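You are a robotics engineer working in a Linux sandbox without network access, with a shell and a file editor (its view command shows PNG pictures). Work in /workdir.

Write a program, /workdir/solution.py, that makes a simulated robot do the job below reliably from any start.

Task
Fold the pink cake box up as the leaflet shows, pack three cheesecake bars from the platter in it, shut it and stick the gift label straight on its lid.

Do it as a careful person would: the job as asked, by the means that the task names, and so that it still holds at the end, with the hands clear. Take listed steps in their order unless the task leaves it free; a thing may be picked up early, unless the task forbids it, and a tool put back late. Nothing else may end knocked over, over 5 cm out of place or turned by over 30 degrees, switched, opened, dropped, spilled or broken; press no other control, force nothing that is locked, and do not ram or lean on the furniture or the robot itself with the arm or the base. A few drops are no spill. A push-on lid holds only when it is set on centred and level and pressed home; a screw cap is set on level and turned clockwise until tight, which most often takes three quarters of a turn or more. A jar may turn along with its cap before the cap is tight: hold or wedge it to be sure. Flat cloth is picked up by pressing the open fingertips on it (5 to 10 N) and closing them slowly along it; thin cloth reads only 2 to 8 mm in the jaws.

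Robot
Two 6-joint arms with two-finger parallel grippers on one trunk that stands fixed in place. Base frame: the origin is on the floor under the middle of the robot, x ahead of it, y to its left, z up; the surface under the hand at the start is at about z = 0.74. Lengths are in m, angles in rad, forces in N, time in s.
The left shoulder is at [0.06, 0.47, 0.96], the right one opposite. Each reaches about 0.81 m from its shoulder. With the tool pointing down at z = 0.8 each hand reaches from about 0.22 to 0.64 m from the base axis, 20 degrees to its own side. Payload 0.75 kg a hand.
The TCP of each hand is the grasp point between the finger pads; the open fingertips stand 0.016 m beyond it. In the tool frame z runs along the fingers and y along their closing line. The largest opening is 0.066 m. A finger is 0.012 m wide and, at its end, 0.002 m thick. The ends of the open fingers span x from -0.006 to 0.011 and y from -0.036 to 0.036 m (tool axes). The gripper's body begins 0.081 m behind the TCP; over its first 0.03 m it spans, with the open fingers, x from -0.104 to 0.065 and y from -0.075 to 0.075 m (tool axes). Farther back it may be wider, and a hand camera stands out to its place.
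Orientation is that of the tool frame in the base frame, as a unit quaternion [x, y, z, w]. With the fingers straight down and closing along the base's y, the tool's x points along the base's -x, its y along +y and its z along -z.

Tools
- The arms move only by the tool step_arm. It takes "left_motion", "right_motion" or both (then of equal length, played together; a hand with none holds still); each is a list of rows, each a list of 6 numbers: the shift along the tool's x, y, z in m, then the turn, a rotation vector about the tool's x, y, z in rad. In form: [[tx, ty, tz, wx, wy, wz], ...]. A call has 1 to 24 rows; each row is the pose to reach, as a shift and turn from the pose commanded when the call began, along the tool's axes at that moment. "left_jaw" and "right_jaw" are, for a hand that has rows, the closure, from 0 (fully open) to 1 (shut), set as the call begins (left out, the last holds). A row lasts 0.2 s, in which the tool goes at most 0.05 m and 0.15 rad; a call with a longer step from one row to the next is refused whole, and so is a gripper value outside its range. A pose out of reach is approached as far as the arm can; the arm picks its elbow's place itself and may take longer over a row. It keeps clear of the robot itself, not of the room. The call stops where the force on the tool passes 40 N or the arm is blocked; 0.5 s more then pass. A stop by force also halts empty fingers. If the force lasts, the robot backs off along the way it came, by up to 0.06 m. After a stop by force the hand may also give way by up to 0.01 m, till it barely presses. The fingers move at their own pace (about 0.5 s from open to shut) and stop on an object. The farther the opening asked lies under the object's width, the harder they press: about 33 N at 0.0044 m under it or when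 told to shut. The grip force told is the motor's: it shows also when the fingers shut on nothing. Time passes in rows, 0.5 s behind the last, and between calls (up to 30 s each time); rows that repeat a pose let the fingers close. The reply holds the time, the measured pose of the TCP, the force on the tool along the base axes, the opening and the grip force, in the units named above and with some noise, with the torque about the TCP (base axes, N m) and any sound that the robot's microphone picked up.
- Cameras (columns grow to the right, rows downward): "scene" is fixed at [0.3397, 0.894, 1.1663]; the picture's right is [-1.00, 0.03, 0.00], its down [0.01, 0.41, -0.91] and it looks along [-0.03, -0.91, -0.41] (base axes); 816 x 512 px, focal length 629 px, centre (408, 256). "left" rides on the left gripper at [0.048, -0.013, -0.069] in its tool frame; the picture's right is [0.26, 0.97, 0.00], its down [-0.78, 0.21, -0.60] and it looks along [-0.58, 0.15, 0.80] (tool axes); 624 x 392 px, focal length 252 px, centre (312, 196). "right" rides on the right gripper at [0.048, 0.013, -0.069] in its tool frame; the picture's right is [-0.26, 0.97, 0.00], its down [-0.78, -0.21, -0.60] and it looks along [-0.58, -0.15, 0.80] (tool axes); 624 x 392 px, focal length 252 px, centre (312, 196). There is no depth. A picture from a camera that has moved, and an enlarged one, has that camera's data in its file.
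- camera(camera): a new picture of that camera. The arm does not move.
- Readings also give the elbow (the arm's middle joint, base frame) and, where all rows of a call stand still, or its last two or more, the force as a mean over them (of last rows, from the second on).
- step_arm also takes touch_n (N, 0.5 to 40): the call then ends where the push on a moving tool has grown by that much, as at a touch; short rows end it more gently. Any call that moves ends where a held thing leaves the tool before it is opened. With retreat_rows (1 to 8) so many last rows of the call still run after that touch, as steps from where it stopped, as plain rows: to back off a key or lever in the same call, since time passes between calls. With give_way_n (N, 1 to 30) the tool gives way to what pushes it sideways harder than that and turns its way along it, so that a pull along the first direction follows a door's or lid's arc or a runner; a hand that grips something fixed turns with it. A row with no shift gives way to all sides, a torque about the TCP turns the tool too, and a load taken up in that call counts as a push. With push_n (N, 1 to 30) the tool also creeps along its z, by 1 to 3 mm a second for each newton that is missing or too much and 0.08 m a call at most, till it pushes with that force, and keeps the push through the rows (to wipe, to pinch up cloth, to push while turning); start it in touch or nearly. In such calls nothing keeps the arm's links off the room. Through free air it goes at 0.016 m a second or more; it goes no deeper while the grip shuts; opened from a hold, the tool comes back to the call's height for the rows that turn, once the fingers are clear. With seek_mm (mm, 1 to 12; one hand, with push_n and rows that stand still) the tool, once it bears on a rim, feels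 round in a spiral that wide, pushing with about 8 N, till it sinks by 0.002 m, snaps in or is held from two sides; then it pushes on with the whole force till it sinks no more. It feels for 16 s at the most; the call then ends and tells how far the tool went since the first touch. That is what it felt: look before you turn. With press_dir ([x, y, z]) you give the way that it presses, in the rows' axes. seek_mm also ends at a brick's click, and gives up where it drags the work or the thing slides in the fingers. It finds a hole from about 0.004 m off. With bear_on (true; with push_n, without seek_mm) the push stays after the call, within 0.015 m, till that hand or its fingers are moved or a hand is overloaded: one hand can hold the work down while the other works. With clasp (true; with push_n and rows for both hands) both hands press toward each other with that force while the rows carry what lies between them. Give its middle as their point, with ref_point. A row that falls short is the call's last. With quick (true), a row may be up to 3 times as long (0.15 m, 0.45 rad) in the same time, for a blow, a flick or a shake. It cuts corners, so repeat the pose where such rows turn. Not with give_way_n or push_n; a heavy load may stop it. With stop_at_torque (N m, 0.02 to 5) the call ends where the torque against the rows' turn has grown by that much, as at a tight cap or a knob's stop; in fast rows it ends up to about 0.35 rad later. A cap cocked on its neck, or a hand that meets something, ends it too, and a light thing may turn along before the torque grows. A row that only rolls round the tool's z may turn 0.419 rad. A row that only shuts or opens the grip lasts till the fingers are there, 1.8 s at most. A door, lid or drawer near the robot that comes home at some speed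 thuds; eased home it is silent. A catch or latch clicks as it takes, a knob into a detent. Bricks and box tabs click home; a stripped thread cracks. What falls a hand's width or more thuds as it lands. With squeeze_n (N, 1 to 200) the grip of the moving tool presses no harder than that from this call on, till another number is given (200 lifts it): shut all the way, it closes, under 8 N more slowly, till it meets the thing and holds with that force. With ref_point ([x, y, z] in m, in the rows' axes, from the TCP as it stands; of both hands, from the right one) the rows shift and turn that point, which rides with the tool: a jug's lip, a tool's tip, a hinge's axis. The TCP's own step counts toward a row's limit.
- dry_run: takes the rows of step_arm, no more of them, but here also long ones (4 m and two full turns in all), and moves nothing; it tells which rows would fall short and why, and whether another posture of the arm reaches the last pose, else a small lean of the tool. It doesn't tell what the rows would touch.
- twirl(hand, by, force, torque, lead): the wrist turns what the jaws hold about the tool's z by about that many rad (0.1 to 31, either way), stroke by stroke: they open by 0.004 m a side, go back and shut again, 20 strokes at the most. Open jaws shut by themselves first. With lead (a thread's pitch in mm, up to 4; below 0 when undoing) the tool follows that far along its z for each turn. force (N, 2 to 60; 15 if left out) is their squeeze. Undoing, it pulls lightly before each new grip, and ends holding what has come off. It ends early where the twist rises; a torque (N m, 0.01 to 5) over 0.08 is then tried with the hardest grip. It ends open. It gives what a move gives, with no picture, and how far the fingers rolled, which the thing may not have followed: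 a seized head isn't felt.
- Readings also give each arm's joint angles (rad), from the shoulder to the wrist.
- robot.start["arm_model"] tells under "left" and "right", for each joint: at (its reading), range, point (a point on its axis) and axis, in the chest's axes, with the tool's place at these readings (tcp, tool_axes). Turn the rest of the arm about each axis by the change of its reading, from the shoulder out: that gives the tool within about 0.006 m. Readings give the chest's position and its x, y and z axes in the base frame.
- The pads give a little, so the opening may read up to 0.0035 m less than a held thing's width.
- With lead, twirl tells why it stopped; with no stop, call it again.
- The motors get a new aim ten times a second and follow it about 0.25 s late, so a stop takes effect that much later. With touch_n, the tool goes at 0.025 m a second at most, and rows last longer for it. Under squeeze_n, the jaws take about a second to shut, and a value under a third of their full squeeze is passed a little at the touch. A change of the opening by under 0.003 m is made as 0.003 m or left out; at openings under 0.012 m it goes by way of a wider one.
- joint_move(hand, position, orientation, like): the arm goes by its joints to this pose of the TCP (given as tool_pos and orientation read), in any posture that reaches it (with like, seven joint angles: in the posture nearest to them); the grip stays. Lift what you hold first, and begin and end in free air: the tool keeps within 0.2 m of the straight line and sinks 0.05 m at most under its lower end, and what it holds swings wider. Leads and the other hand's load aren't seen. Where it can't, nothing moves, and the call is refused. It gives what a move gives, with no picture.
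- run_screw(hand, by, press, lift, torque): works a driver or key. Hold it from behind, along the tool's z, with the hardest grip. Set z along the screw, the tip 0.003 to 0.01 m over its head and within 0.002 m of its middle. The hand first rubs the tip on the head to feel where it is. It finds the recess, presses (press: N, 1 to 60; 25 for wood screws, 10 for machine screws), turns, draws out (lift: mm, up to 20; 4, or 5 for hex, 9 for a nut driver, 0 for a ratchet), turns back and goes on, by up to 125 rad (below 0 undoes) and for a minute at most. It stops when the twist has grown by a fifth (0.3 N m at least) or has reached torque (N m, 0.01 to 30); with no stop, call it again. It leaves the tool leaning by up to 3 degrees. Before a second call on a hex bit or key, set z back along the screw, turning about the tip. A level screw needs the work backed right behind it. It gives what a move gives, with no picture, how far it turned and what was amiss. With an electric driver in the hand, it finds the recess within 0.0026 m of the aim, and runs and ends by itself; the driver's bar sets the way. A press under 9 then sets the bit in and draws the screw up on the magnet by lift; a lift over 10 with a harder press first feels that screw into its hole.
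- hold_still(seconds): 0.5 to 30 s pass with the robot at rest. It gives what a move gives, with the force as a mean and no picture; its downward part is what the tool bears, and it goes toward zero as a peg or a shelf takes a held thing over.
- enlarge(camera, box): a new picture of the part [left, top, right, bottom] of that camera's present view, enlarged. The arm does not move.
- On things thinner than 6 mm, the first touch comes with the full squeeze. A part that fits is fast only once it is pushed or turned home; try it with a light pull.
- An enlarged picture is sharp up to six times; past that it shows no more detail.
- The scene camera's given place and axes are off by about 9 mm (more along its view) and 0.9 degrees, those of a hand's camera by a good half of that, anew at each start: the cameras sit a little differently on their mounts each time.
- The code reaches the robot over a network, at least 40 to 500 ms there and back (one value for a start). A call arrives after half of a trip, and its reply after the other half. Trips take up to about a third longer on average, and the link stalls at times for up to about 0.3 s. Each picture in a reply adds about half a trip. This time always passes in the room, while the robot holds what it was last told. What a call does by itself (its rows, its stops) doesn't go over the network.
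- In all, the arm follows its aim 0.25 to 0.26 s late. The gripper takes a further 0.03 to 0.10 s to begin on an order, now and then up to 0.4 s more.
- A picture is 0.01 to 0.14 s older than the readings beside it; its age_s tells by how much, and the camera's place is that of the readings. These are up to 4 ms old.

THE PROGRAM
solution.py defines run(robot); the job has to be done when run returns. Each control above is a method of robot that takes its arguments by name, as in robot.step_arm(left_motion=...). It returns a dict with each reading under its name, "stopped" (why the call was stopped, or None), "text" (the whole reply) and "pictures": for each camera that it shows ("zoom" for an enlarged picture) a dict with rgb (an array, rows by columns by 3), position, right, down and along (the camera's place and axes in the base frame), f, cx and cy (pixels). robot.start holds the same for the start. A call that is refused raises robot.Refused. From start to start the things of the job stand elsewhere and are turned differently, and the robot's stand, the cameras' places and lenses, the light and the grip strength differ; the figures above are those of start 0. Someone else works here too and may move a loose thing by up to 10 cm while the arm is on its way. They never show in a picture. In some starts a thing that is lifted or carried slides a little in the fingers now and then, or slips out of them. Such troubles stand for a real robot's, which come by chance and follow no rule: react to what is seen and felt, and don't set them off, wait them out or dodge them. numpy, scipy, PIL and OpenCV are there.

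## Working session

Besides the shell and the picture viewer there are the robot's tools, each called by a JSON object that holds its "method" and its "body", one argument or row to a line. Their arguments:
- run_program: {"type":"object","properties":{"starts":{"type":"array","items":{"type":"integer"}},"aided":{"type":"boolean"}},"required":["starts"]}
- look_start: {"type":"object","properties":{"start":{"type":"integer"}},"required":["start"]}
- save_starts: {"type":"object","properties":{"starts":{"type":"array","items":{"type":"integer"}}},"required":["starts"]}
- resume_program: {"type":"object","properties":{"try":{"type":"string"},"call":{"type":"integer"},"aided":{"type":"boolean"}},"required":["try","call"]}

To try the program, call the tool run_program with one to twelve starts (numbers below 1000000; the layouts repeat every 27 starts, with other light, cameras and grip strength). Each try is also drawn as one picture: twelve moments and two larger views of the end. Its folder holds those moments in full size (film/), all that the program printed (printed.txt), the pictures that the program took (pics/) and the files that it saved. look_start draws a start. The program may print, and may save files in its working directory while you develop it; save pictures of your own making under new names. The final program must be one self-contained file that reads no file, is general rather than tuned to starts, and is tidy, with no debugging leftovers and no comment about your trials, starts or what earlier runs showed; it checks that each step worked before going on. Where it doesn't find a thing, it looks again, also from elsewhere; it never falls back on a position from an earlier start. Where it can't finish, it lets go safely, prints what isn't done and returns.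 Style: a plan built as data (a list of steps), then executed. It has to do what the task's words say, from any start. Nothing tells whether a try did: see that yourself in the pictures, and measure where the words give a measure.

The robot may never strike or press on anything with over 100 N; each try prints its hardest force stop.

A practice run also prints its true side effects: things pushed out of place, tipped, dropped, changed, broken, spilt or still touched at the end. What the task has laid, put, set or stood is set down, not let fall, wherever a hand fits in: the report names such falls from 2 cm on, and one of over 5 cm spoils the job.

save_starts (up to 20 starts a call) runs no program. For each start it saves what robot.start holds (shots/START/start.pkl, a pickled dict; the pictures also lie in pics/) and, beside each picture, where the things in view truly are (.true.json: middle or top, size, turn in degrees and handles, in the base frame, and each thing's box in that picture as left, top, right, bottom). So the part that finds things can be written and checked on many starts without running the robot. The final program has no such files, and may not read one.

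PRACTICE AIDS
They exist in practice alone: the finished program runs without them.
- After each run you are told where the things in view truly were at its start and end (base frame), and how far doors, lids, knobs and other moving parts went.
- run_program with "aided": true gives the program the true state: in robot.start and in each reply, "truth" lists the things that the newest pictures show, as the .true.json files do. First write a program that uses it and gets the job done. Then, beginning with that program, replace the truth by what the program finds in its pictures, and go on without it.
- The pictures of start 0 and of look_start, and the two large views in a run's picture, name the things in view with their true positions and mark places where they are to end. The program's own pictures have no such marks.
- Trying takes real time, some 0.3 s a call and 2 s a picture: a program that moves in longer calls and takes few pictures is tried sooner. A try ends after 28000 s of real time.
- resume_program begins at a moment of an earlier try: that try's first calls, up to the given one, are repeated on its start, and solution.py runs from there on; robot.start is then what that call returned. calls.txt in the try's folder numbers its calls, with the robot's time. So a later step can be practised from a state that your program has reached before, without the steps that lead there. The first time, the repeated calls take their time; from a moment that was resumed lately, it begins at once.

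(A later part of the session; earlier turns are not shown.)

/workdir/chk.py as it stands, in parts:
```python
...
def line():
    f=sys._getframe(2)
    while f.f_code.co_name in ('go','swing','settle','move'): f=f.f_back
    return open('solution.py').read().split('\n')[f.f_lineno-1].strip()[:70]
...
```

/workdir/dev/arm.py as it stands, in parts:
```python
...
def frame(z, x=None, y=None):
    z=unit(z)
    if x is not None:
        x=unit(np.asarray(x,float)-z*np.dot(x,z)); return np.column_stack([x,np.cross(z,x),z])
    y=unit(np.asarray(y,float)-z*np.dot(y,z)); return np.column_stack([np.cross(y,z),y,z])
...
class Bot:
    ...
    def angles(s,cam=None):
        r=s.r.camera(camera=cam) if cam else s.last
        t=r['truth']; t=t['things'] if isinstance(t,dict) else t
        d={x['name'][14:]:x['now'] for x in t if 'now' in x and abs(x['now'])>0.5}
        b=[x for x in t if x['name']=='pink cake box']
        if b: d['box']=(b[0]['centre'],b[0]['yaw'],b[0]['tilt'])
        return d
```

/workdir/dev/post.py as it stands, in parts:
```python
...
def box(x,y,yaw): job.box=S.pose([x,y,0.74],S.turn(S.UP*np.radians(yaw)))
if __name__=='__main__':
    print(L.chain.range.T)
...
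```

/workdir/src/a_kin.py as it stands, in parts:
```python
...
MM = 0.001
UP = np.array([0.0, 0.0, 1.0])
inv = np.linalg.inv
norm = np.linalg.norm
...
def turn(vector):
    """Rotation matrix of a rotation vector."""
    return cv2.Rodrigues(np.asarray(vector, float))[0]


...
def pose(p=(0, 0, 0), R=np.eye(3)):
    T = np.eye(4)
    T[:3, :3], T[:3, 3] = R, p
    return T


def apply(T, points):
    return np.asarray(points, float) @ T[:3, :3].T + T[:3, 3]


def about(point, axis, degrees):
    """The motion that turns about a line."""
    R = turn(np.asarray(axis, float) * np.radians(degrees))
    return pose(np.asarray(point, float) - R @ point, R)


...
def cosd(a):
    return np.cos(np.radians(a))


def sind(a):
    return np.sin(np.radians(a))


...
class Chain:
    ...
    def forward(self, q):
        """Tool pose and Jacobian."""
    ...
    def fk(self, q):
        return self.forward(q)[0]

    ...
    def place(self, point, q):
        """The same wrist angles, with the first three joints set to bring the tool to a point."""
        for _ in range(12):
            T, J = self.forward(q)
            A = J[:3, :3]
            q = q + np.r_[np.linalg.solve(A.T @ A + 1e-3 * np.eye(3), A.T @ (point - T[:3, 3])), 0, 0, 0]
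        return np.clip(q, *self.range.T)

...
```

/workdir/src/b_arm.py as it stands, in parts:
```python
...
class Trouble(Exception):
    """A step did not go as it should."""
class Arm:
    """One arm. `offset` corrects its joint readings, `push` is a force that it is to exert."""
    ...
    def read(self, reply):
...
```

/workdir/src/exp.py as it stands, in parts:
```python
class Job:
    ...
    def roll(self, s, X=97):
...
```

View /tmp/m.png

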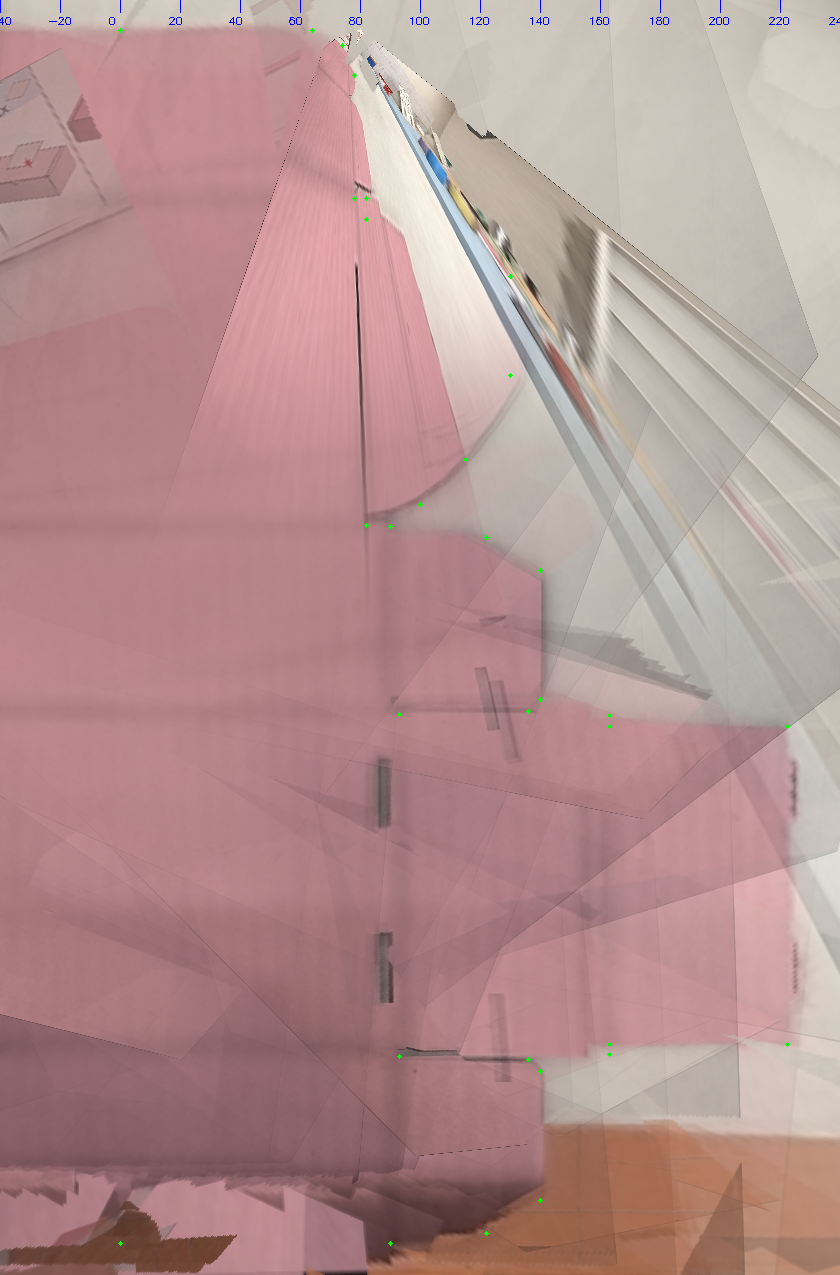

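```bash
cd /workdir && cat > dev/col.py <<'E'
import pickle,json,numpy as np,cv2,sys
sys.path.insert(0,'.')
np.set_printoptions(precision=2,suppress=True,linewidth=200)
for s in range(14):
    st=pickle.load(open(f'shots/{s}/start.pkl','rb')); row=[]
    t=[t for t in json.load(open(f'shots/{s}/pics/000_scene.true.json'))['things'] if t['name']=='pink cake box'][0]
    a=np.radians(t['yaw']); R=np.array([[np.cos(a),-np.sin(a)],[np.sin(a),np.cos(a)]])
    for n in ('scene','left','right'):
        c=st['pictures'][n]; C=np.array([c['right'],c['down'],c['along']]).T
        def col(P):
            d=(np.c_[P,0*P[:,0]+.742]-c['position'])@C; u=(c['cx']+c['f']*d[:,0]/d[:,2]).astype(int); v=(c['cy']+c['f']*d[:,1]/d[:,2]).astype(int)
            ok=(u>=0)&(v>=0)&(u<c['rgb'].shape[1])&(v<c['rgb'].shape[0])&(d[:,2]>0); x=c['rgb'][v[ok],u[ok]].astype(float); return x[x.max(1)>70]
        g=np.random.RandomState(0).rand(3000,2)
        p=col((g*[.14,.3]-[.07,.07])@R.T+t['centre'][:2]); w=col(g*[.3,.8]+[.27,-.4]); w=w[(w[:,0]-w[:,1])/(w[:,0]+w[:,1])<.08]
        if len(p)<50: row.append(' '*50); continue
        p=np.median(p,0); w=np.median(w,0); row.append(f'{p.astype(int)} {w.astype(int)} {np.log(p[0]/p[1]):.2f} {np.log(p[2]/p[1]):.2f} w {np.log(w[0]/w[1]):5.2f} {np.log(w[2]/w[1]):5.2f}')
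    print(s,' | '.join(row))
E
python3 dev/col.py; python3 - <<'E'
import cv2,numpy as np,glob
f=sorted(glob.glob('/workdir/runs/064_start5/pics/*_left.png'))[1]
im=cv2.imread(f)[...,::-1].astype(float)
for n,(u,v) in dict(bar=(300,60),barside=(345,70),inner=(250,60),inner2=(235,130),floor=(420,60),front=(260,165),wall=(520,120),top=(180,50),orange=(330,280),table=(100,50),finger=(200,130),finger2=(470,220)).items():
    p=im[v-2:v+3,u-2:u+3].mean((0,1)); print(n,p.round(),np.log(p[[0,2]]/p[1]).round(2),end='; ')
E
```

```text
0 [190 147 153] [198 204 195] 0.26 0.04 w -0.03 -0.05 | [179 136 142] [173 175 167] 0.27 0.04 w -0.01 -0.05 | [175 128 131] [185 181 169] 0.31 0.02 w  0.02 -0.07
1 [161 113 122] [167 160 156] 0.35 0.08 w  0.04 -0.03 | [164 118 127] [170 166 162] 0.33 0.07 w  0.02 -0.03 | [169 128 142] [177 183 184] 0.28 0.10 w -0.03  0.01
2 [180 126 131] [185 174 165] 0.36 0.04 w  0.06 -0.05 | [154 113 121] [157 157 153] 0.31 0.07 w  0.00 -0.03 |                                                   
3 [196 143 146] [193 188 175] 0.32 0.02 w  0.03 -0.07 | [172 127 129] [166 163 151] 0.30 0.02 w  0.02 -0.08 | [168 127 133] [169 171 164] 0.28 0.05 w -0.01 -0.04
4 [186 138 148] [209 207 202] 0.30 0.07 w  0.01 -0.02 | [190 144 157] [196 197 197] 0.28 0.09 w -0.01  0.00 | [171 126 133] [195 194 185] 0.31 0.05 w  0.01 -0.05
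5 [163 125 137] [174 181 180] 0.27 0.09 w -0.04 -0.01 | [221 160 163] [224 216 203] 0.32 0.02 w  0.04 -0.06 | [142 102 108] [154 150 145] 0.33 0.06 w  0.03 -0.03
6 [137 102 112] [144 149 149] 0.30 0.09 w -0.03  0.00 | [142 112 126] [149 159 163] 0.24 0.12 w -0.06  0.03 | [152  99 101] [162 146 136] 0.43 0.02 w  0.10 -0.07
7 [141 101 109] [155 154 150] 0.33 0.08 w  0.01 -0.03 | [164 117 125] [167 163 157] 0.34 0.07 w  0.02 -0.04 | [149 108 116] [166 165 160] 0.32 0.07 w  0.01 -0.03
8 [140 102 110] [150 153 150] 0.32 0.08 w -0.02 -0.02 | [160 110 115] [164 155 148] 0.37 0.04 w  0.06 -0.05 | [150 107 114] [160 158 152] 0.34 0.06 w  0.01 -0.04
9 [167 117 115] [178 167 150] 0.36 -0.02 w  0.06 -0.11 | [220 159 158] [216 206 187] 0.32 -0.01 w  0.05 -0.10 | [165 121 122] [174 172 159] 0.31 0.01 w  0.01 -0.08
10 [149 107 112] [146 144 137] 0.33 0.05 w  0.01 -0.05 | [159 117 125] [145 145 140] 0.31 0.07 w  0.00 -0.04 | [115  83  90] [116 117 115] 0.33 0.08 w -0.01 -0.02
11 [147 113 125] [150 158 157] 0.26 0.10 w -0.05 -0.01 | [161 119 126] [161 161 155] 0.30 0.06 w  0.00 -0.04 | [164 120 130] [172 173 169] 0.31 0.08 w -0.01 -0.02
12 [138  99 104] [149 146 141] 0.33 0.05 w  0.02 -0.03 | [157 115 123] [151 150 145] 0.31 0.07 w  0.01 -0.03 | [142  98 102] [153 146 138] 0.37 0.04 w  0.05 -0.06
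13 [148 109 117] [161 163 159] 0.31 0.07 w -0.01 -0.02 | [189 135 140] [192 184 174] 0.34 0.04 w  0.04 -0.06 | [150 108 114] [166 165 159] 0.33 0.05 w  0.01 -0.04
bar [154.  35.  37.] [1.49 0.08]; barside [155.  71.  75.] [0.78 0.04]; inner [95. 56. 58.] [0.52 0.04]; inner2 [70. 52. 51.] [ 0.3  -0.01]; floor [207. 139. 147.] [0.4  0.06]; front [90. 47. 48.] [0.66 0.03]; wall [213. 137. 145.] [0.44 0.06]; top [204. 138. 143.] [0.39 0.04]; orange [222. 150. 113.] [ 0.39 -0.28]; table [230. 219. 207.] [ 0.05 -0.06]; finger [59. 47. 46.] [ 0.23 -0.02]; finger2 [47. 41. 39.] [ 0.15 -0.05]; 
```

```bash
cd /workdir && cat > src/c_model.py <<'E'


TABLE = 0.74  # height of the table top
CARD = 2.8    # thickness of the card; the box is measured in mm, x to its right and y toward its lid


def both_sides(points):
    return points + [(-x, y) for x, y in points[::-1]]


def blank():
    """Each panel's parent, a point on its crease, the way that it lies from there, and its outline."""
    panels = {
        'base': (None, (0, 0), (0, 1), both_sides([(93.2, -56.5), (93.2, 56.5)])),
        'front': ('base', (0, -56.5), (0, -1), both_sides([(0, -107), (7, -109), (10, -113.1), (80, -113.1), (84, -119.5), (90, -119.5), (90, -56.5)])),
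        'back': ('base', (0, 56.5), (0, 1), both_sides([(90, 56.5), (90, 119.5)])),
        'lid': ('back', (0, 119.5), (0, 1), both_sides([(81.8, 119.5), (81.8, 229.1)])),
        'tuck': ('lid', (0, 229.1), (0, 1), both_sides([(77.5, 229.1), (77.5, 268.5), (72.5, 280.5), (60.5, 285.5)])),
    }
    ear = [(90, 59), (137, 59), (141.5, 64), (141.5, 103), (116, 116), (90, 118)]
    wing = [(81.8, 123), (92, 124), (104, 130), (121, 146), (135.5, 169), (135.5, 204), (81.8, 223.5)]
    for side, s in (('left', -1), ('right', 1)):
        for name, parent, crease, outline in (
                ('front ear', 'front', 90, [(x, -y) for x, y in ear]),
                ('back ear', 'back', 90, ear),
                ('wing', 'lid', 81.8, wing),
                ('outer', 'base', 93.2, [(93.2, -57.5), (156.3, -57.5), (156.3, 57.5), (93.2, 57.5)]),
                ('top', f'{side} outer', 156.3, [(156.3, -54), (163.2, -54), (163.2, 54), (156.3, 54)]),
                ('inner', f'{side} top', 163.2, [(163.2, -54), (224, -51), (224, 51), (163.2, 54)])):
            panels[f'{side} {name}'] = (parent, (s * crease, 0), (s, 0), [(s * x, y) for x, y in outline])
    return panels


def outline_points(outline, spacing):
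    """Points round an outline with their directions; the corners get none."""
    points, ways = [], []
    for a, b in zip(np.array(outline, float), np.roll(outline, -1, axis=0)):
        count = max(1, round(norm(b - a) / spacing))
        points += [a + (b - a) * i / count for i in range(count)]
        ways += [(b - a) / max(norm(b - a), 1e-9) * (i > 0) for i in range(count)]
    return np.c_[points, np.full(len(points), CARD / 2)] * MM, np.c_[ways, np.zeros(len(ways))]


PANELS = blank()
CREASES = list(PANELS)[1:]
OUTLINES = {name: outline_points(panel[3], 6) for name, panel in PANELS.items()}
OWNER = np.repeat(np.arange(len(PANELS)), [len(points) for points, _ in OUTLINES.values()])


def carries(crease, name):
    return name is not None and (name == crease or carries(crease, PANELS[name][0]))


CARRIES = np.array([[carries(crease, name) for crease in CREASES] for name in PANELS])


class Box:
    """Where the box stands and how far each crease is folded, in degrees."""

    def __init__(self, x, y, yaw, angles={}):
        self.place = np.array([x, y, yaw], float)
        self.angles = {name: angles.get(name, 0.0) for name in CREASES}
        self.frame = pose([x, y, TABLE], turn(UP * np.radians(yaw)))

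    def changed(self, step):
        """The box with a step added to its place and angles."""
        turns = np.r_[step[3:], np.zeros(len(CREASES))]
        return Box(*self.place + step[:3], {name: self.angles[name] + t for name, t in zip(CREASES, turns)})

    def folded(self, angles):
        return Box(*self.place, {**self.angles, **angles})

    def frames(self):
        """What takes each panel from the flat blank to its place."""
        frames = {None: self.frame}
        for name, (parent, point, way, _) in PANELS.items():
            frames[name] = frames[parent] @ about(np.array([*point, CARD / 2]) * MM, (way[1], -way[0], 0),
                                                  self.angles.get(name, 0))
        return frames

    def edges(self):
        """Points on the edges of all panels, with the directions of the edges and the panels' normals."""
        frames = self.frames()
        parts = [(apply(frames[name], points), ways @ frames[name][:3, :3].T, np.tile(frames[name][:3, 2], (len(ways), 1)))
                 for name, (points, ways) in OUTLINES.items()]
        return [np.vstack(part) for part in zip(*parts)]

    def twists(self):
        """How the box moves with a metre in x and y, a degree of yaw and a degree of each crease."""
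        frames = self.frames()
        lines = [twist(self.frame[:3, 3], UP)]
        for name in CREASES:
            _, point, way, _ = PANELS[name]
            T = frames[name]
            lines.append(twist(apply(T, np.array([*point, CARD / 2]) * MM), T[:3, :3] @ (way[1], -way[0], 0)))
        return np.vstack([np.eye(6)[3:5], lines])


def twist(point, axis):
    """A turn of one degree about a line, as rotation vector and velocity at the origin."""
    return np.radians(np.r_[axis, np.cross(point, axis)])
E
cat > src/d_sight.py <<'E'


def disc(size):
    return cv2.getStructuringElement(cv2.MORPH_ELLIPSE, (size, size))


def opened(mask, size):
    return cv2.morphologyEx(mask.astype(np.uint8), cv2.MORPH_OPEN, disc(size))


def sample(image, pixels):
    """Interpolated values of an image at pixels in an array of rows and columns; nought outside it."""
    return cv2.remap(image.astype(np.float32, copy=False), pixels.astype(np.float32), None, cv2.INTER_LINEAR)


class Camera:
    """A camera with the error of its mount (m, degrees) and the colour that the table has in it."""

    def __init__(self, name, arm=None):
        self.name, self.arm = name, arm
        self.mount, self.white = np.zeros(6), None

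    def spread(self):
        """How far the mount and the joint readings may be off."""
        return np.r_[np.array([5, 5, 8]) * MM, [0.7] * 3, [1.8] * 6 * bool(self.arm)]

    def errors(self):
        return np.r_[self.mount, np.degrees(self.arm.offset) if self.arm else []]

    def correct(self, step):
        self.mount = self.mount + step[:6]
        if self.arm:
            self.arm.offset = self.arm.offset + np.radians(step[6:])


class View:
    """One picture, with its pixels sorted by colour."""

    def __init__(self, camera, picture, q=None):
        self.camera, self.q = camera, q
        self.told = pose(picture['position'], Rotation.from_matrix(
            np.array([picture['right'], picture['down'], picture['along']]).T).as_matrix())
        self.f, self.centre = picture['f'], np.array([picture['cx'], picture['cy']]) - 0.5
        self.update()
        rgb = cv2.GaussianBlur(picture['rgb'].astype(np.float32), (0, 0), 0.7) + 2
        self.shape = rgb.shape[:2]
        if camera.white is None:
            grey = rgb[(np.abs(np.log(rgb / rgb[..., 1:2])).max(2) < 0.14) & (rgb[..., 1] > 90)]
            camera.white = np.median(grey[grey[:, 1] >= np.median(grey[:, 1])], axis=0)
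        self.rgb = rgb / camera.white
        r, g, b = self.rgb.transpose(2, 0, 1)
        redness, blueness = np.log(r / g), np.log(b / g)
        self.blush, self.light = r - g, r
        self.dark = cv2.dilate(opened((r < 0.4) & (redness < 0.36), 5), disc(5))
        self.pink = opened((redness > 0.17) & (redness < 0.85) & (blueness > -0.02) & (r > 0.2), 3) & (1 - self.dark)
        self.red = opened(redness > 0.85, 2)
        self.clear = (1 - self.dark) & (1 - self.pink)
        self.evidence = cv2.resize(self.pink.astype(np.float32) - self.clear, None, fx=0.25, fy=0.25, interpolation=cv2.INTER_AREA)

    def update(self):
        """Work out the camera's true pose."""
        camera = self.camera
        self.pose = self.told @ pose(camera.mount[:3], turn(np.radians(camera.mount[3:])))
        if camera.arm:
            chain = camera.arm.chain
            self.pose = chain.fk(self.q + camera.arm.offset) @ inv(chain.fk(self.q)) @ self.pose
        self.eye = self.pose[:3, 3]

    def twists(self):
        """How the camera moves with each of its errors."""
        lines = [np.r_[0, 0, 0, axis] for axis in self.pose[:3, :3].T] + [twist(self.eye, axis) for axis in self.pose[:3, :3].T]
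        if self.camera.arm:
            T, J = self.camera.arm.chain.forward(self.q + self.camera.arm.offset)
            lines += [np.radians(np.r_[j[3:], j[:3] + np.cross(T[:3, 3], j[3:])]) for j in J.T]
        return np.array(lines)

    def project(self, points):
        local = (points - self.eye) @ self.pose[:3, :3]
        return self.centre + self.f * local[..., :2] / np.maximum(local[..., 2:], 0.01)

    def ground(self, pixels, height):
        """Where pixels lie if they are at this height."""
        rays = np.c_[(np.asarray(pixels) - self.centre) / self.f, np.ones(len(pixels))] @ self.pose[:3, :3].T
        return self.eye + rays * (height - self.eye[2]) / np.minimum(rays[:, 2:], -1e-3)

    def facing(self, edges):
        """The edge points, taken to the side of the card that the camera sees."""
        points, _, normals = edges
        return points + normals * CARD / 2 * MM * np.sign(((self.eye - points) * normals).sum(1, keepdims=True))

    def silhouette(self, points, scale=1):
        mask = np.zeros((self.shape[0] // scale, self.shape[1] // scale), np.uint8)
        pixels = np.clip((self.project(points) + 0.5) / scale - 0.5, -2000, 2000)
        for panel in np.split(np.round(pixels * 8).astype(np.int32), np.flatnonzero(np.diff(OWNER)) + 1):
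            cv2.fillPoly(mask, [panel], 1, shift=3)
        return mask

    def overlap(self, points):
        """The pink that a box's silhouette covers, less the background that it covers."""
        return float((self.silhouette(points, 4) * self.evidence).sum())

    def borders(self, edges, reach):
        """Seek the pink's border across the silhouette. Gives the edge points that have one, their pixels on
        it and its outward normals, and how many points were sought."""
        points = self.facing(edges)
        mask, pixels = self.silhouette(points), self.project(points)
        normals = (self.project(points + edges[1] * MM) - pixels)[:, ::-1] * (1, -1)
        normals /= norm(normals, axis=1, keepdims=True) + 1e-9
        across = lambda image, t: sample(image, pixels[:, None] + normals[:, None] * np.array(t)[:, None])
        covered = across(mask, [-3, -2, 2, 3])
        normals *= np.sign(covered @ (1, 1, -1, -1))[:, None]
        in_sight = across(1 - self.dark, [-4, 0, 4]).min(1) > 0.9
        sought = in_sight & (np.abs(covered @ (1, 1, -1, -1)) > 1.5)
        t = np.arange(-reach, reach + 0.1, 0.5)
        fall = across(self.blush, t - 1) - across(self.blush, t + 1)
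        fits = (across(self.pink, t - 3) > 0.5) & (across(self.clear, t + 3) > 0.5) & (fall > 0.04)
        worth = fall * fits * np.exp(-(t / reach) ** 2)
        best = worth.argmax(1)[:, None]
        weight = np.maximum(fall - 0.6 * np.take_along_axis(fall, best, 1), 0) * (np.abs(t - t[best]) <= 2)
        shift = (weight @ t) / (weight.sum(1) + 1e-9)
        found = np.flatnonzero(sought & (worth.max(1) > 0))
        return found, (pixels + normals * shift[:, None])[found], normals[found], int(sought.sum())

    def misfit(self, edges, found, pixels, normals):
        """How far the borders lie outside the edges (pixels), and how that shrinks with a twist of the edges."""
        points = self.facing(edges)[found]
        local = (points - self.eye) @ self.pose[:3, :3]
        slope = np.c_[normals, -(normals * local[:, :2]).sum(1) / local[:, 2]] * self.f / local[:, 2:] @ self.pose[:3, :3].T
        return ((pixels - self.project(points)) * normals).sum(1), np.c_[np.cross(points, slope), slope]


def climb(box, views, steps):
    """Shift and turn a box for as long as it covers more pink; gives the score too."""
    local = apply(inv(box.frame), box.edges()[0])
    score = lambda trial: sum(view.overlap(apply(trial.frame, local)) for view in views)
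    best = score(box)
    for step in steps:
        moves = np.vstack([np.eye(3), -np.eye(3)]) * (step * MM, step * MM, step / 2.5)
        for _ in range(12):
            before = best
            for move in moves:
                trial = box.changed(move)
                value = score(trial)
                if value > best:
                    box, best = trial, value
            if best == before:
                break
    return best, box


def fit(box, views, spread, reaches, cameras=(), first=None):
    """Fit a box to the pink's borders, within the spread of its place and angles. The given cameras are
    corrected along with it; `first` has a box for each view to seek the first borders from.
    Gives the box, the spread that is left and the share of its silhouette that lies on a border."""
    size = len(spread)
    starts = dict(zip(cameras, np.cumsum([size] + [len(camera.spread()) for camera in cameras])))
    spread, moved = np.concatenate([spread] + [camera.spread() for camera in cameras]), np.zeros(size)
    for reach in reaches:
        borders = [view.borders(guess.edges(), reach) for view, guess in zip(views, first or [box] * len(views))]
        for scale in (30, 10, 4, 2) if first else (reach / 2, reach / 4):
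            H = np.diag(spread ** -2.0)
            pull = -H @ np.concatenate([moved] + [camera.errors() for camera in cameras])
            edges, twists, hits = box.edges(), box.twists(), 0
            for view, (found, pixels, normals, _) in zip(views, borders):
                miss, slopes = view.misfit(edges, found, pixels, normals)
                J = np.zeros((len(found), len(spread)))
                J[:, :size] = (slopes @ twists.T * np.c_[np.ones((len(found), 3)), CARRIES[OWNER[found]]])[:, :size]
                if view.camera in starts:
                    J[:, starts[view.camera]:][:, :len(view.camera.spread())] = -slopes @ view.twists().T
                weight = 0.5 / (1 + (miss / scale) ** 2)
                H, pull, hits = H + J.T * weight @ J, pull + J.T @ (weight * miss), hits + (np.abs(miss) < 2).sum()
            step = np.linalg.solve(H, pull)
            box, moved = box.changed(step[:size]), moved + step[:size]
            for camera, start in starts.items():
                camera.correct(step[start:start + len(camera.spread())])
            for view in views if cameras else ():
                view.update()
        first = None
    return box, np.sqrt(np.diag(inv(H)))[:size], hits / max(1, sum(border[3] for border in borders))


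def find_blank(views):
    """The flat blank, wherever it lies and however it is turned."""
    xy = np.mgrid[0.1:0.62:0.01, -0.35:0.45:0.01].transpose(1, 2, 0)
    spots = np.dstack([xy, np.full(xy.shape[:2], TABLE)])
    votes = sum(sample(view.pink, view.project(spots)) - sample(view.clear, view.project(spots)) for view in views)
    if (votes > 0).sum() < 100:
        raise Trouble('the blank is not in sight')
    x, y = np.median(xy[votes > 0], axis=0)
    seeds = [Box(x + 0.05 * sind(yaw), y - 0.05 * cosd(yaw), yaw) for yaw in range(-180, 180, 30)]
    return max((climb(seed, views, (24, 10)) for seed in seeds), key=lambda result: result[0])[1]


def calibrate(views):
    """Find the blank and, from its outline in all views, the errors of the cameras and of the joint readings."""
    box = find_blank(views[::3])
    first = [fit(climb(box, [view], (10, 4))[1], [view], [0.02, 0.02, 5], (10, 6))[0] for view in views]
    cameras = list(dict.fromkeys(view.camera for view in views))
    return fit(box, views, [0.1, 0.1, 20], (8, 8, 5, 3, 3), cameras, first)
E
cat > dev/tcal.py <<'E'
import sys,pickle,time,glob,numpy as np,cv2
exec(''.join(open(f'/workdir/src/{n}.py').read() for n in('a_kin','b_arm','c_model','d_sight')))
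np.set_printoptions(precision=2,suppress=True,linewidth=200)
def load(f):
    st,log=pickle.load(open(f,'rb'))
    cams={n:Camera(n,Arm(n,st)) for n in('left','right')}; cams['scene']=Camera('scene')
    views=[View(cams[n],p,q) for n,q,raw,p,t in log]
    return st,log,cams,views
def draw(view,box,reach=3):
    im=np.clip(view.rgb*190,0,255).astype(np.uint8).copy(); e=box.edges()
    for p in view.project(view.facing(e)): cv2.circle(im,tuple(np.clip(p,-3000,3000).round().astype(int).tolist()),0,(0,0,255),-1)
    f,px,n,_=view.borders(e,reach)
    for p in px: cv2.circle(im,tuple(p.round().astype(int).tolist()),1,(0,255,0),-1)
    return im
if __name__=='__main__':
  for f in sys.argv[1:]:
    st,log,cams,views=load(f); t0=time.time()
    box,sd,share=calibrate(views[::-1])
    t=[x for x in (st['truth']['things'] if isinstance(st['truth'],dict) else st['truth']) if x['name']=='pink cake box'][0]
    print(f,'t %.1f'%(time.time()-t0),'box err',(box.place-[*t['centre'][:2],t['yaw']])*[1000,1000,1],sd*[1000,1000,1],round(share,2))
    for n,c in cams.items(): print('  ',n,c.errors()*np.r_[[1000]*3,[1]*(len(c.errors())-3)],c.white)
    e=box.edges(); print('   rms',np.array([np.median(np.abs(v.misfit(e,*v.borders(e,3)[:3])[0])) for v in views]),[len(v.borders(e,3)[0]) for v in views])
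    pickle.dump((box.place,{n:c.errors() for n,c in cams.items()}),open(f.replace('log.pkl','cal.pkl'),'wb'))
E
python3 dev/tcal.py runs/074_start*/log.pkl
```

```text
runs/074_start0/log.pkl t 4.4 box err [-1.61  2.38  0.75] [0.49 0.47 0.08] 0.99
   left [-2.32  0.3   4.01  0.59 -0.8  -0.09 -1.17  0.75 -0.72  0.77  3.37 -2.28] [179.88 182.24 174.32]
   right [ 0.26  3.89  4.21 -0.63  0.58 -0.1   0.6   0.43 -0.81  0.46 -0.3  -2.96] [229.25 225.25 212.05]
   scene [11.27 -7.13 -3.29  0.07 -0.63 -0.09] [190.56 194.95 187.01]
   rms [0.16 0.21 0.17 0.23 0.2  0.19 0.22 0.26 0.24 0.17 0.3  0.32 0.2 ] [77, 91, 95, 81, 111, 86, 96, 93, 151, 95, 70, 68, 170]
runs/074_start2/log.pkl t 4.5 box err [2.94 0.53 0.55] [0.44 0.49 0.07] 0.94
   left [ 6.96 -4.19 -7.13  0.2   0.5   0.11 -0.19  0.15  0.04  0.8  -1.13  0.52] [183.25 183.17 178.18]
   right [ 0.85 -2.   10.16  0.2   0.6  -0.03  1.11 -0.15  0.17 -2.15 -1.6  -1.68] [207.7  206.32 203.74]
   scene [ 2.59 -2.3   4.2  -0.58 -0.08  0.66] [175.75 166.11 157.  ]
   rms [0.45 0.38 0.41 0.59 0.27 0.35 0.3  0.35 0.25 0.42 0.31 0.21 0.22] [110, 108, 137, 135, 220, 154, 130, 109, 124, 103, 172, 137, 196]
runs/074_start7/log.pkl t 4.3 box err [-0.12 -2.99 -0.42] [0.44 0.45 0.07] 0.92
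   left [-4.23 -2.56 -3.63  0.15 -0.08  0.38  0.01  0.3  -0.43  1.86 -0.96 -1.8 ] [171.97 167.44 161.68]
   right [  8.12   1.34 -12.22  -0.23  -0.17  -0.28   0.35   0.75  -0.71  -2.2    1.71   0.68] [160.79 159.69 154.88]
   scene [-8.11  0.6  -6.65 -0.57  0.72  0.08] [153.54 151.43 146.67]
   rms [0.28 0.22 0.28 0.22 0.16 0.29 0.28 0.24 0.35 0.26 0.26 0.21 0.2 ] [135, 86, 127, 121, 137, 165, 109, 100, 124, 131, 127, 127, 227]
runs/074_start9/log.pkl t 3.6 box err [ 0.37 -3.83 -1.11] [0.51 0.58 0.07] 0.95
   left [ 2.61  1.29 -4.66 -0.09  0.2   0.51  0.03  0.01 -0.46  1.64  0.   -2.32] [237.47 227.74 207.99]
   right [ 3.89 -1.58  9.05  0.31 -0.09  0.13 -1.36 -0.34  0.49  1.34  2.17  1.36] [199.75 198.16 183.34]
   scene [ 0.1  -3.84  5.53  0.39  1.16 -0.13] [176.2  164.29 150.11]
   rms [0.24 0.4  0.21 0.2  0.2  0.25 0.33 0.22 0.19 0.32 0.3  0.19 0.18] [128, 51, 114, 110, 120, 158, 55, 45, 66, 123, 106, 103, 187]
```

```bash
cd /workdir && cat > dev/mos.py <<'E'
import sys; sys.path.insert(0,'dev')
from tcal import *
K=3.5
xs=np.arange(0,235,1/K)/1000; ys=np.arange(292,-126,-1/K)/1000
X,Y=np.meshgrid(xs,ys); acc=0;w=0
for f in sys.argv[1:]:
    st,log,cams,views=load(f); place,err=pickle.load(open(f.replace('log.pkl','cal.pkl'),'rb')); box=Box(*place)
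    for n,c in cams.items(): c.correct(err[n])
    for v,l in zip(views,log):
        v.update()
        for s in(1,-1):
            P=apply(box.frame,np.stack([s*X,Y,0*X+.0028],-1)); px=v.project(P); d=P-v.eye; r=norm(d,axis=-1)
            ww=sample(cv2.erode(1-v.dark,disc(5)),px)*(np.abs(d[...,2])/r**2*v.f/252)**6*(d@v.pose[:3,2]>0.02)
            acc=acc+sample(l[3]['rgb']/v.camera.white,px)*ww[...,None]; w=w+ww
im=np.clip(acc/(w[...,None]+1e-9)*220,0,255).astype(np.uint8)
for t in range(-240,300,10):
    cv2.line(im,(int(t*K),0),(int(t*K),8),(0,0,255)); cv2.line(im,(0,int((292-t)*K)),(8,int((292-t)*K)),(0,0,255))
    if t%20==0: cv2.putText(im,str(t),(int(t*K)-12,20),0,0.35,(0,0,255)); cv2.putText(im,str(t),(10,int((292-t)*K)+4),0,0.35,(0,0,255))
for n,(p,_) in OUTLINES.items():
    for x,y,_ in p*1000: cv2.circle(im,(int(round(x*K)),int(round((292-y)*K))),1,(0,160,0),-1)
cv2.imwrite('/tmp/m.png',im[...,::-1])
E
python3 dev/mos.py runs/074_start*/log.pkl
```

```text
(no output)
```

View /tmp/m.png

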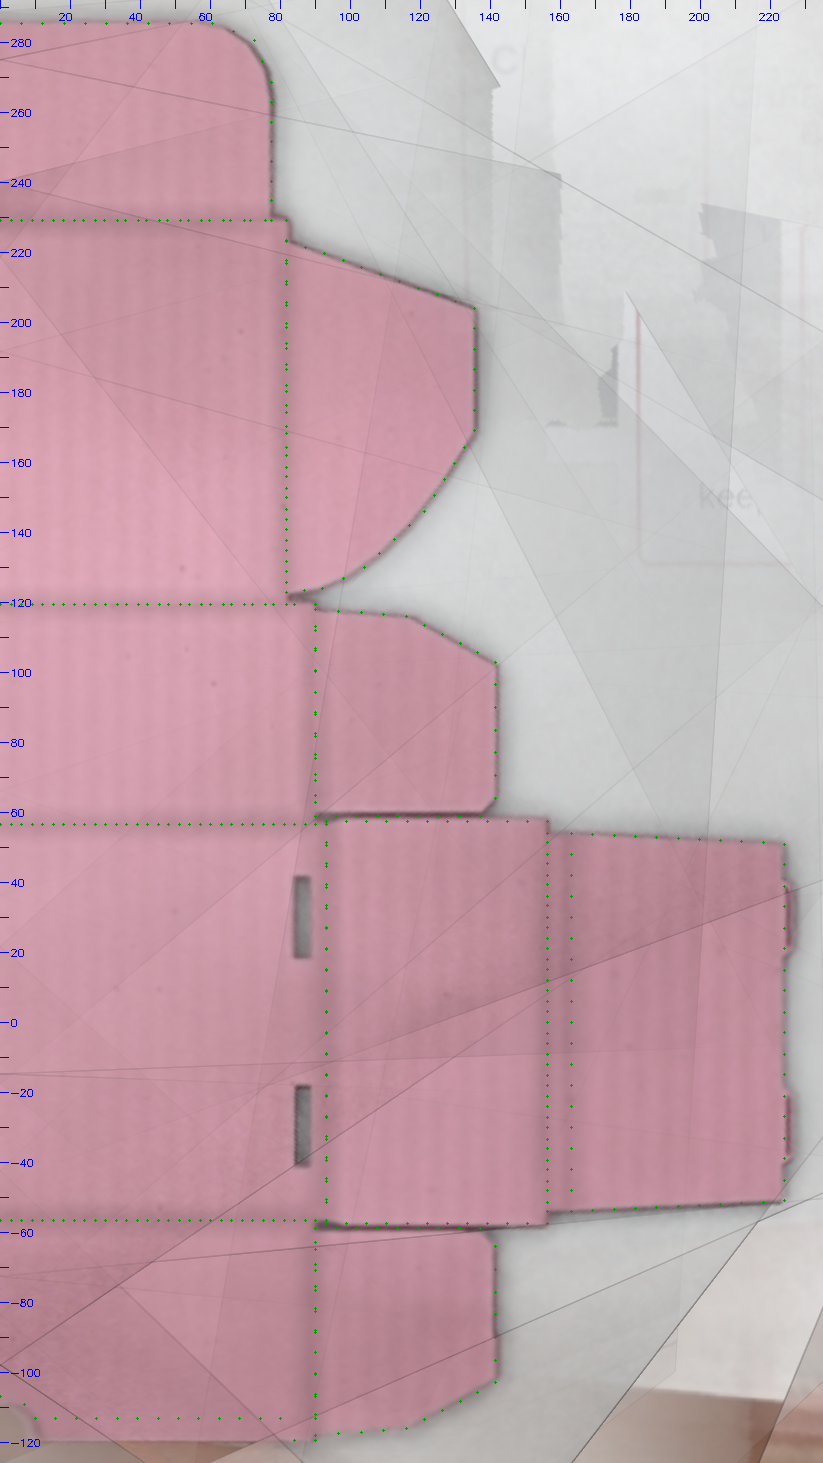

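```bash
cd /workdir && grep -h 'rock' runs/02[5-9]_start5/printed.txt runs/03[0-7]_start5/printed.txt | grep -v '^==' | cut -c1-220 | head -14; grep -h "PLAN\|def front" -A1 runs/02[78]_start5/solution.py | cut -c1-250 | head -20
```

```text
  rock
  rock
  rock
  rock
  rock [1.0,3.1 61.7,0.7 w60.7 F-1,24 T-0.83 ] [-0.0,5.1 38.5,50.4 w59.5 F-0,16 T-0.35 FW=52] FW=27
  rock [0.4,3.4 61.6,0.7 w61.2 F-3,20 T-0.72 ] [1.7,4.7 46.2,41.9 w58.0 F3,15 T-0.30 RIW=42] RIW=20
  rock [-4.9,3.4 53.8,0.5 w58.8 F-2,27 T-0.51 FW=26] [0.2,5.4 32.3,43.1 w49.5 F-1,13 T-0.27 FW=80] FW=44
  rock [-4.5,3.5 53.4,0.7 w58.0 F-1,26 T-0.61 FW=27] [0.3,5.2 31.0,41.1 w47.3 F1,14 T-0.27 FW=84] FW=46
  File "solution.py", line 407, in side_rock
    self.rock(self.hands(s)[0], (s * 163.2, -10), (s, 0), 61, (0, -1), top)
  File "solution.py", line 346, in rock
  rock [0.7,3.4 57.3,0.9 w56.7 F-3,22 T-0.77 FW=46] [-2.4,7.3 37.8,46.9 w56.4 F2,18 T-0.36 FW=46 LIW=47] FW=46 LIW=22
  rock [-0.4,3.4 60.0,1.1 w60.4 F-0,26 T-0.79 FW=46 LIW=22] [-0.7,4.5 40.3,45.5 w58.0 F3,20 T-0.23 FW=46 LIW=22 RIW=47] FW=46 LIW=22 RIW=22
    def front(self):
        b = self.bot; L, R = b.arms
--
    def front_pry(self):
        b = self.bot; L, R = b.arms
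--
    def front_over(self):
        b = self.bot; L, R = b.arms
--
PLAN = [('setup',), ('under',), ('shift', 0.29, 0.0, -80), ('tuck',), ('shift', 0.36, 0.0, -90), ('front',), ('flap', 1), ('flap', -1)]

--
    for i, (name, *args) in enumerate(PLAN):
        if i < first: continue
--
    checkpoint(job, len(PLAN), 'end')
--
PLAN = [('setup',), ('under',), ('shift', 0.29, 0.0, -80), ('tuck',), ('shift', 0.36, 0.0, -90), ('rock_', 'right', (45, -56.5), (0, -1), 63, (-1, 0)), ('rock_', 'right', (163.2, 0), (1, 0), 61, (0, 1), 40), ('rock_', 'left', (-163.2, 0), (-1, 0), 61
Job.rock_ = lambda s, a, *r: s.rock(getattr(s.bot, a), *r)
--
```

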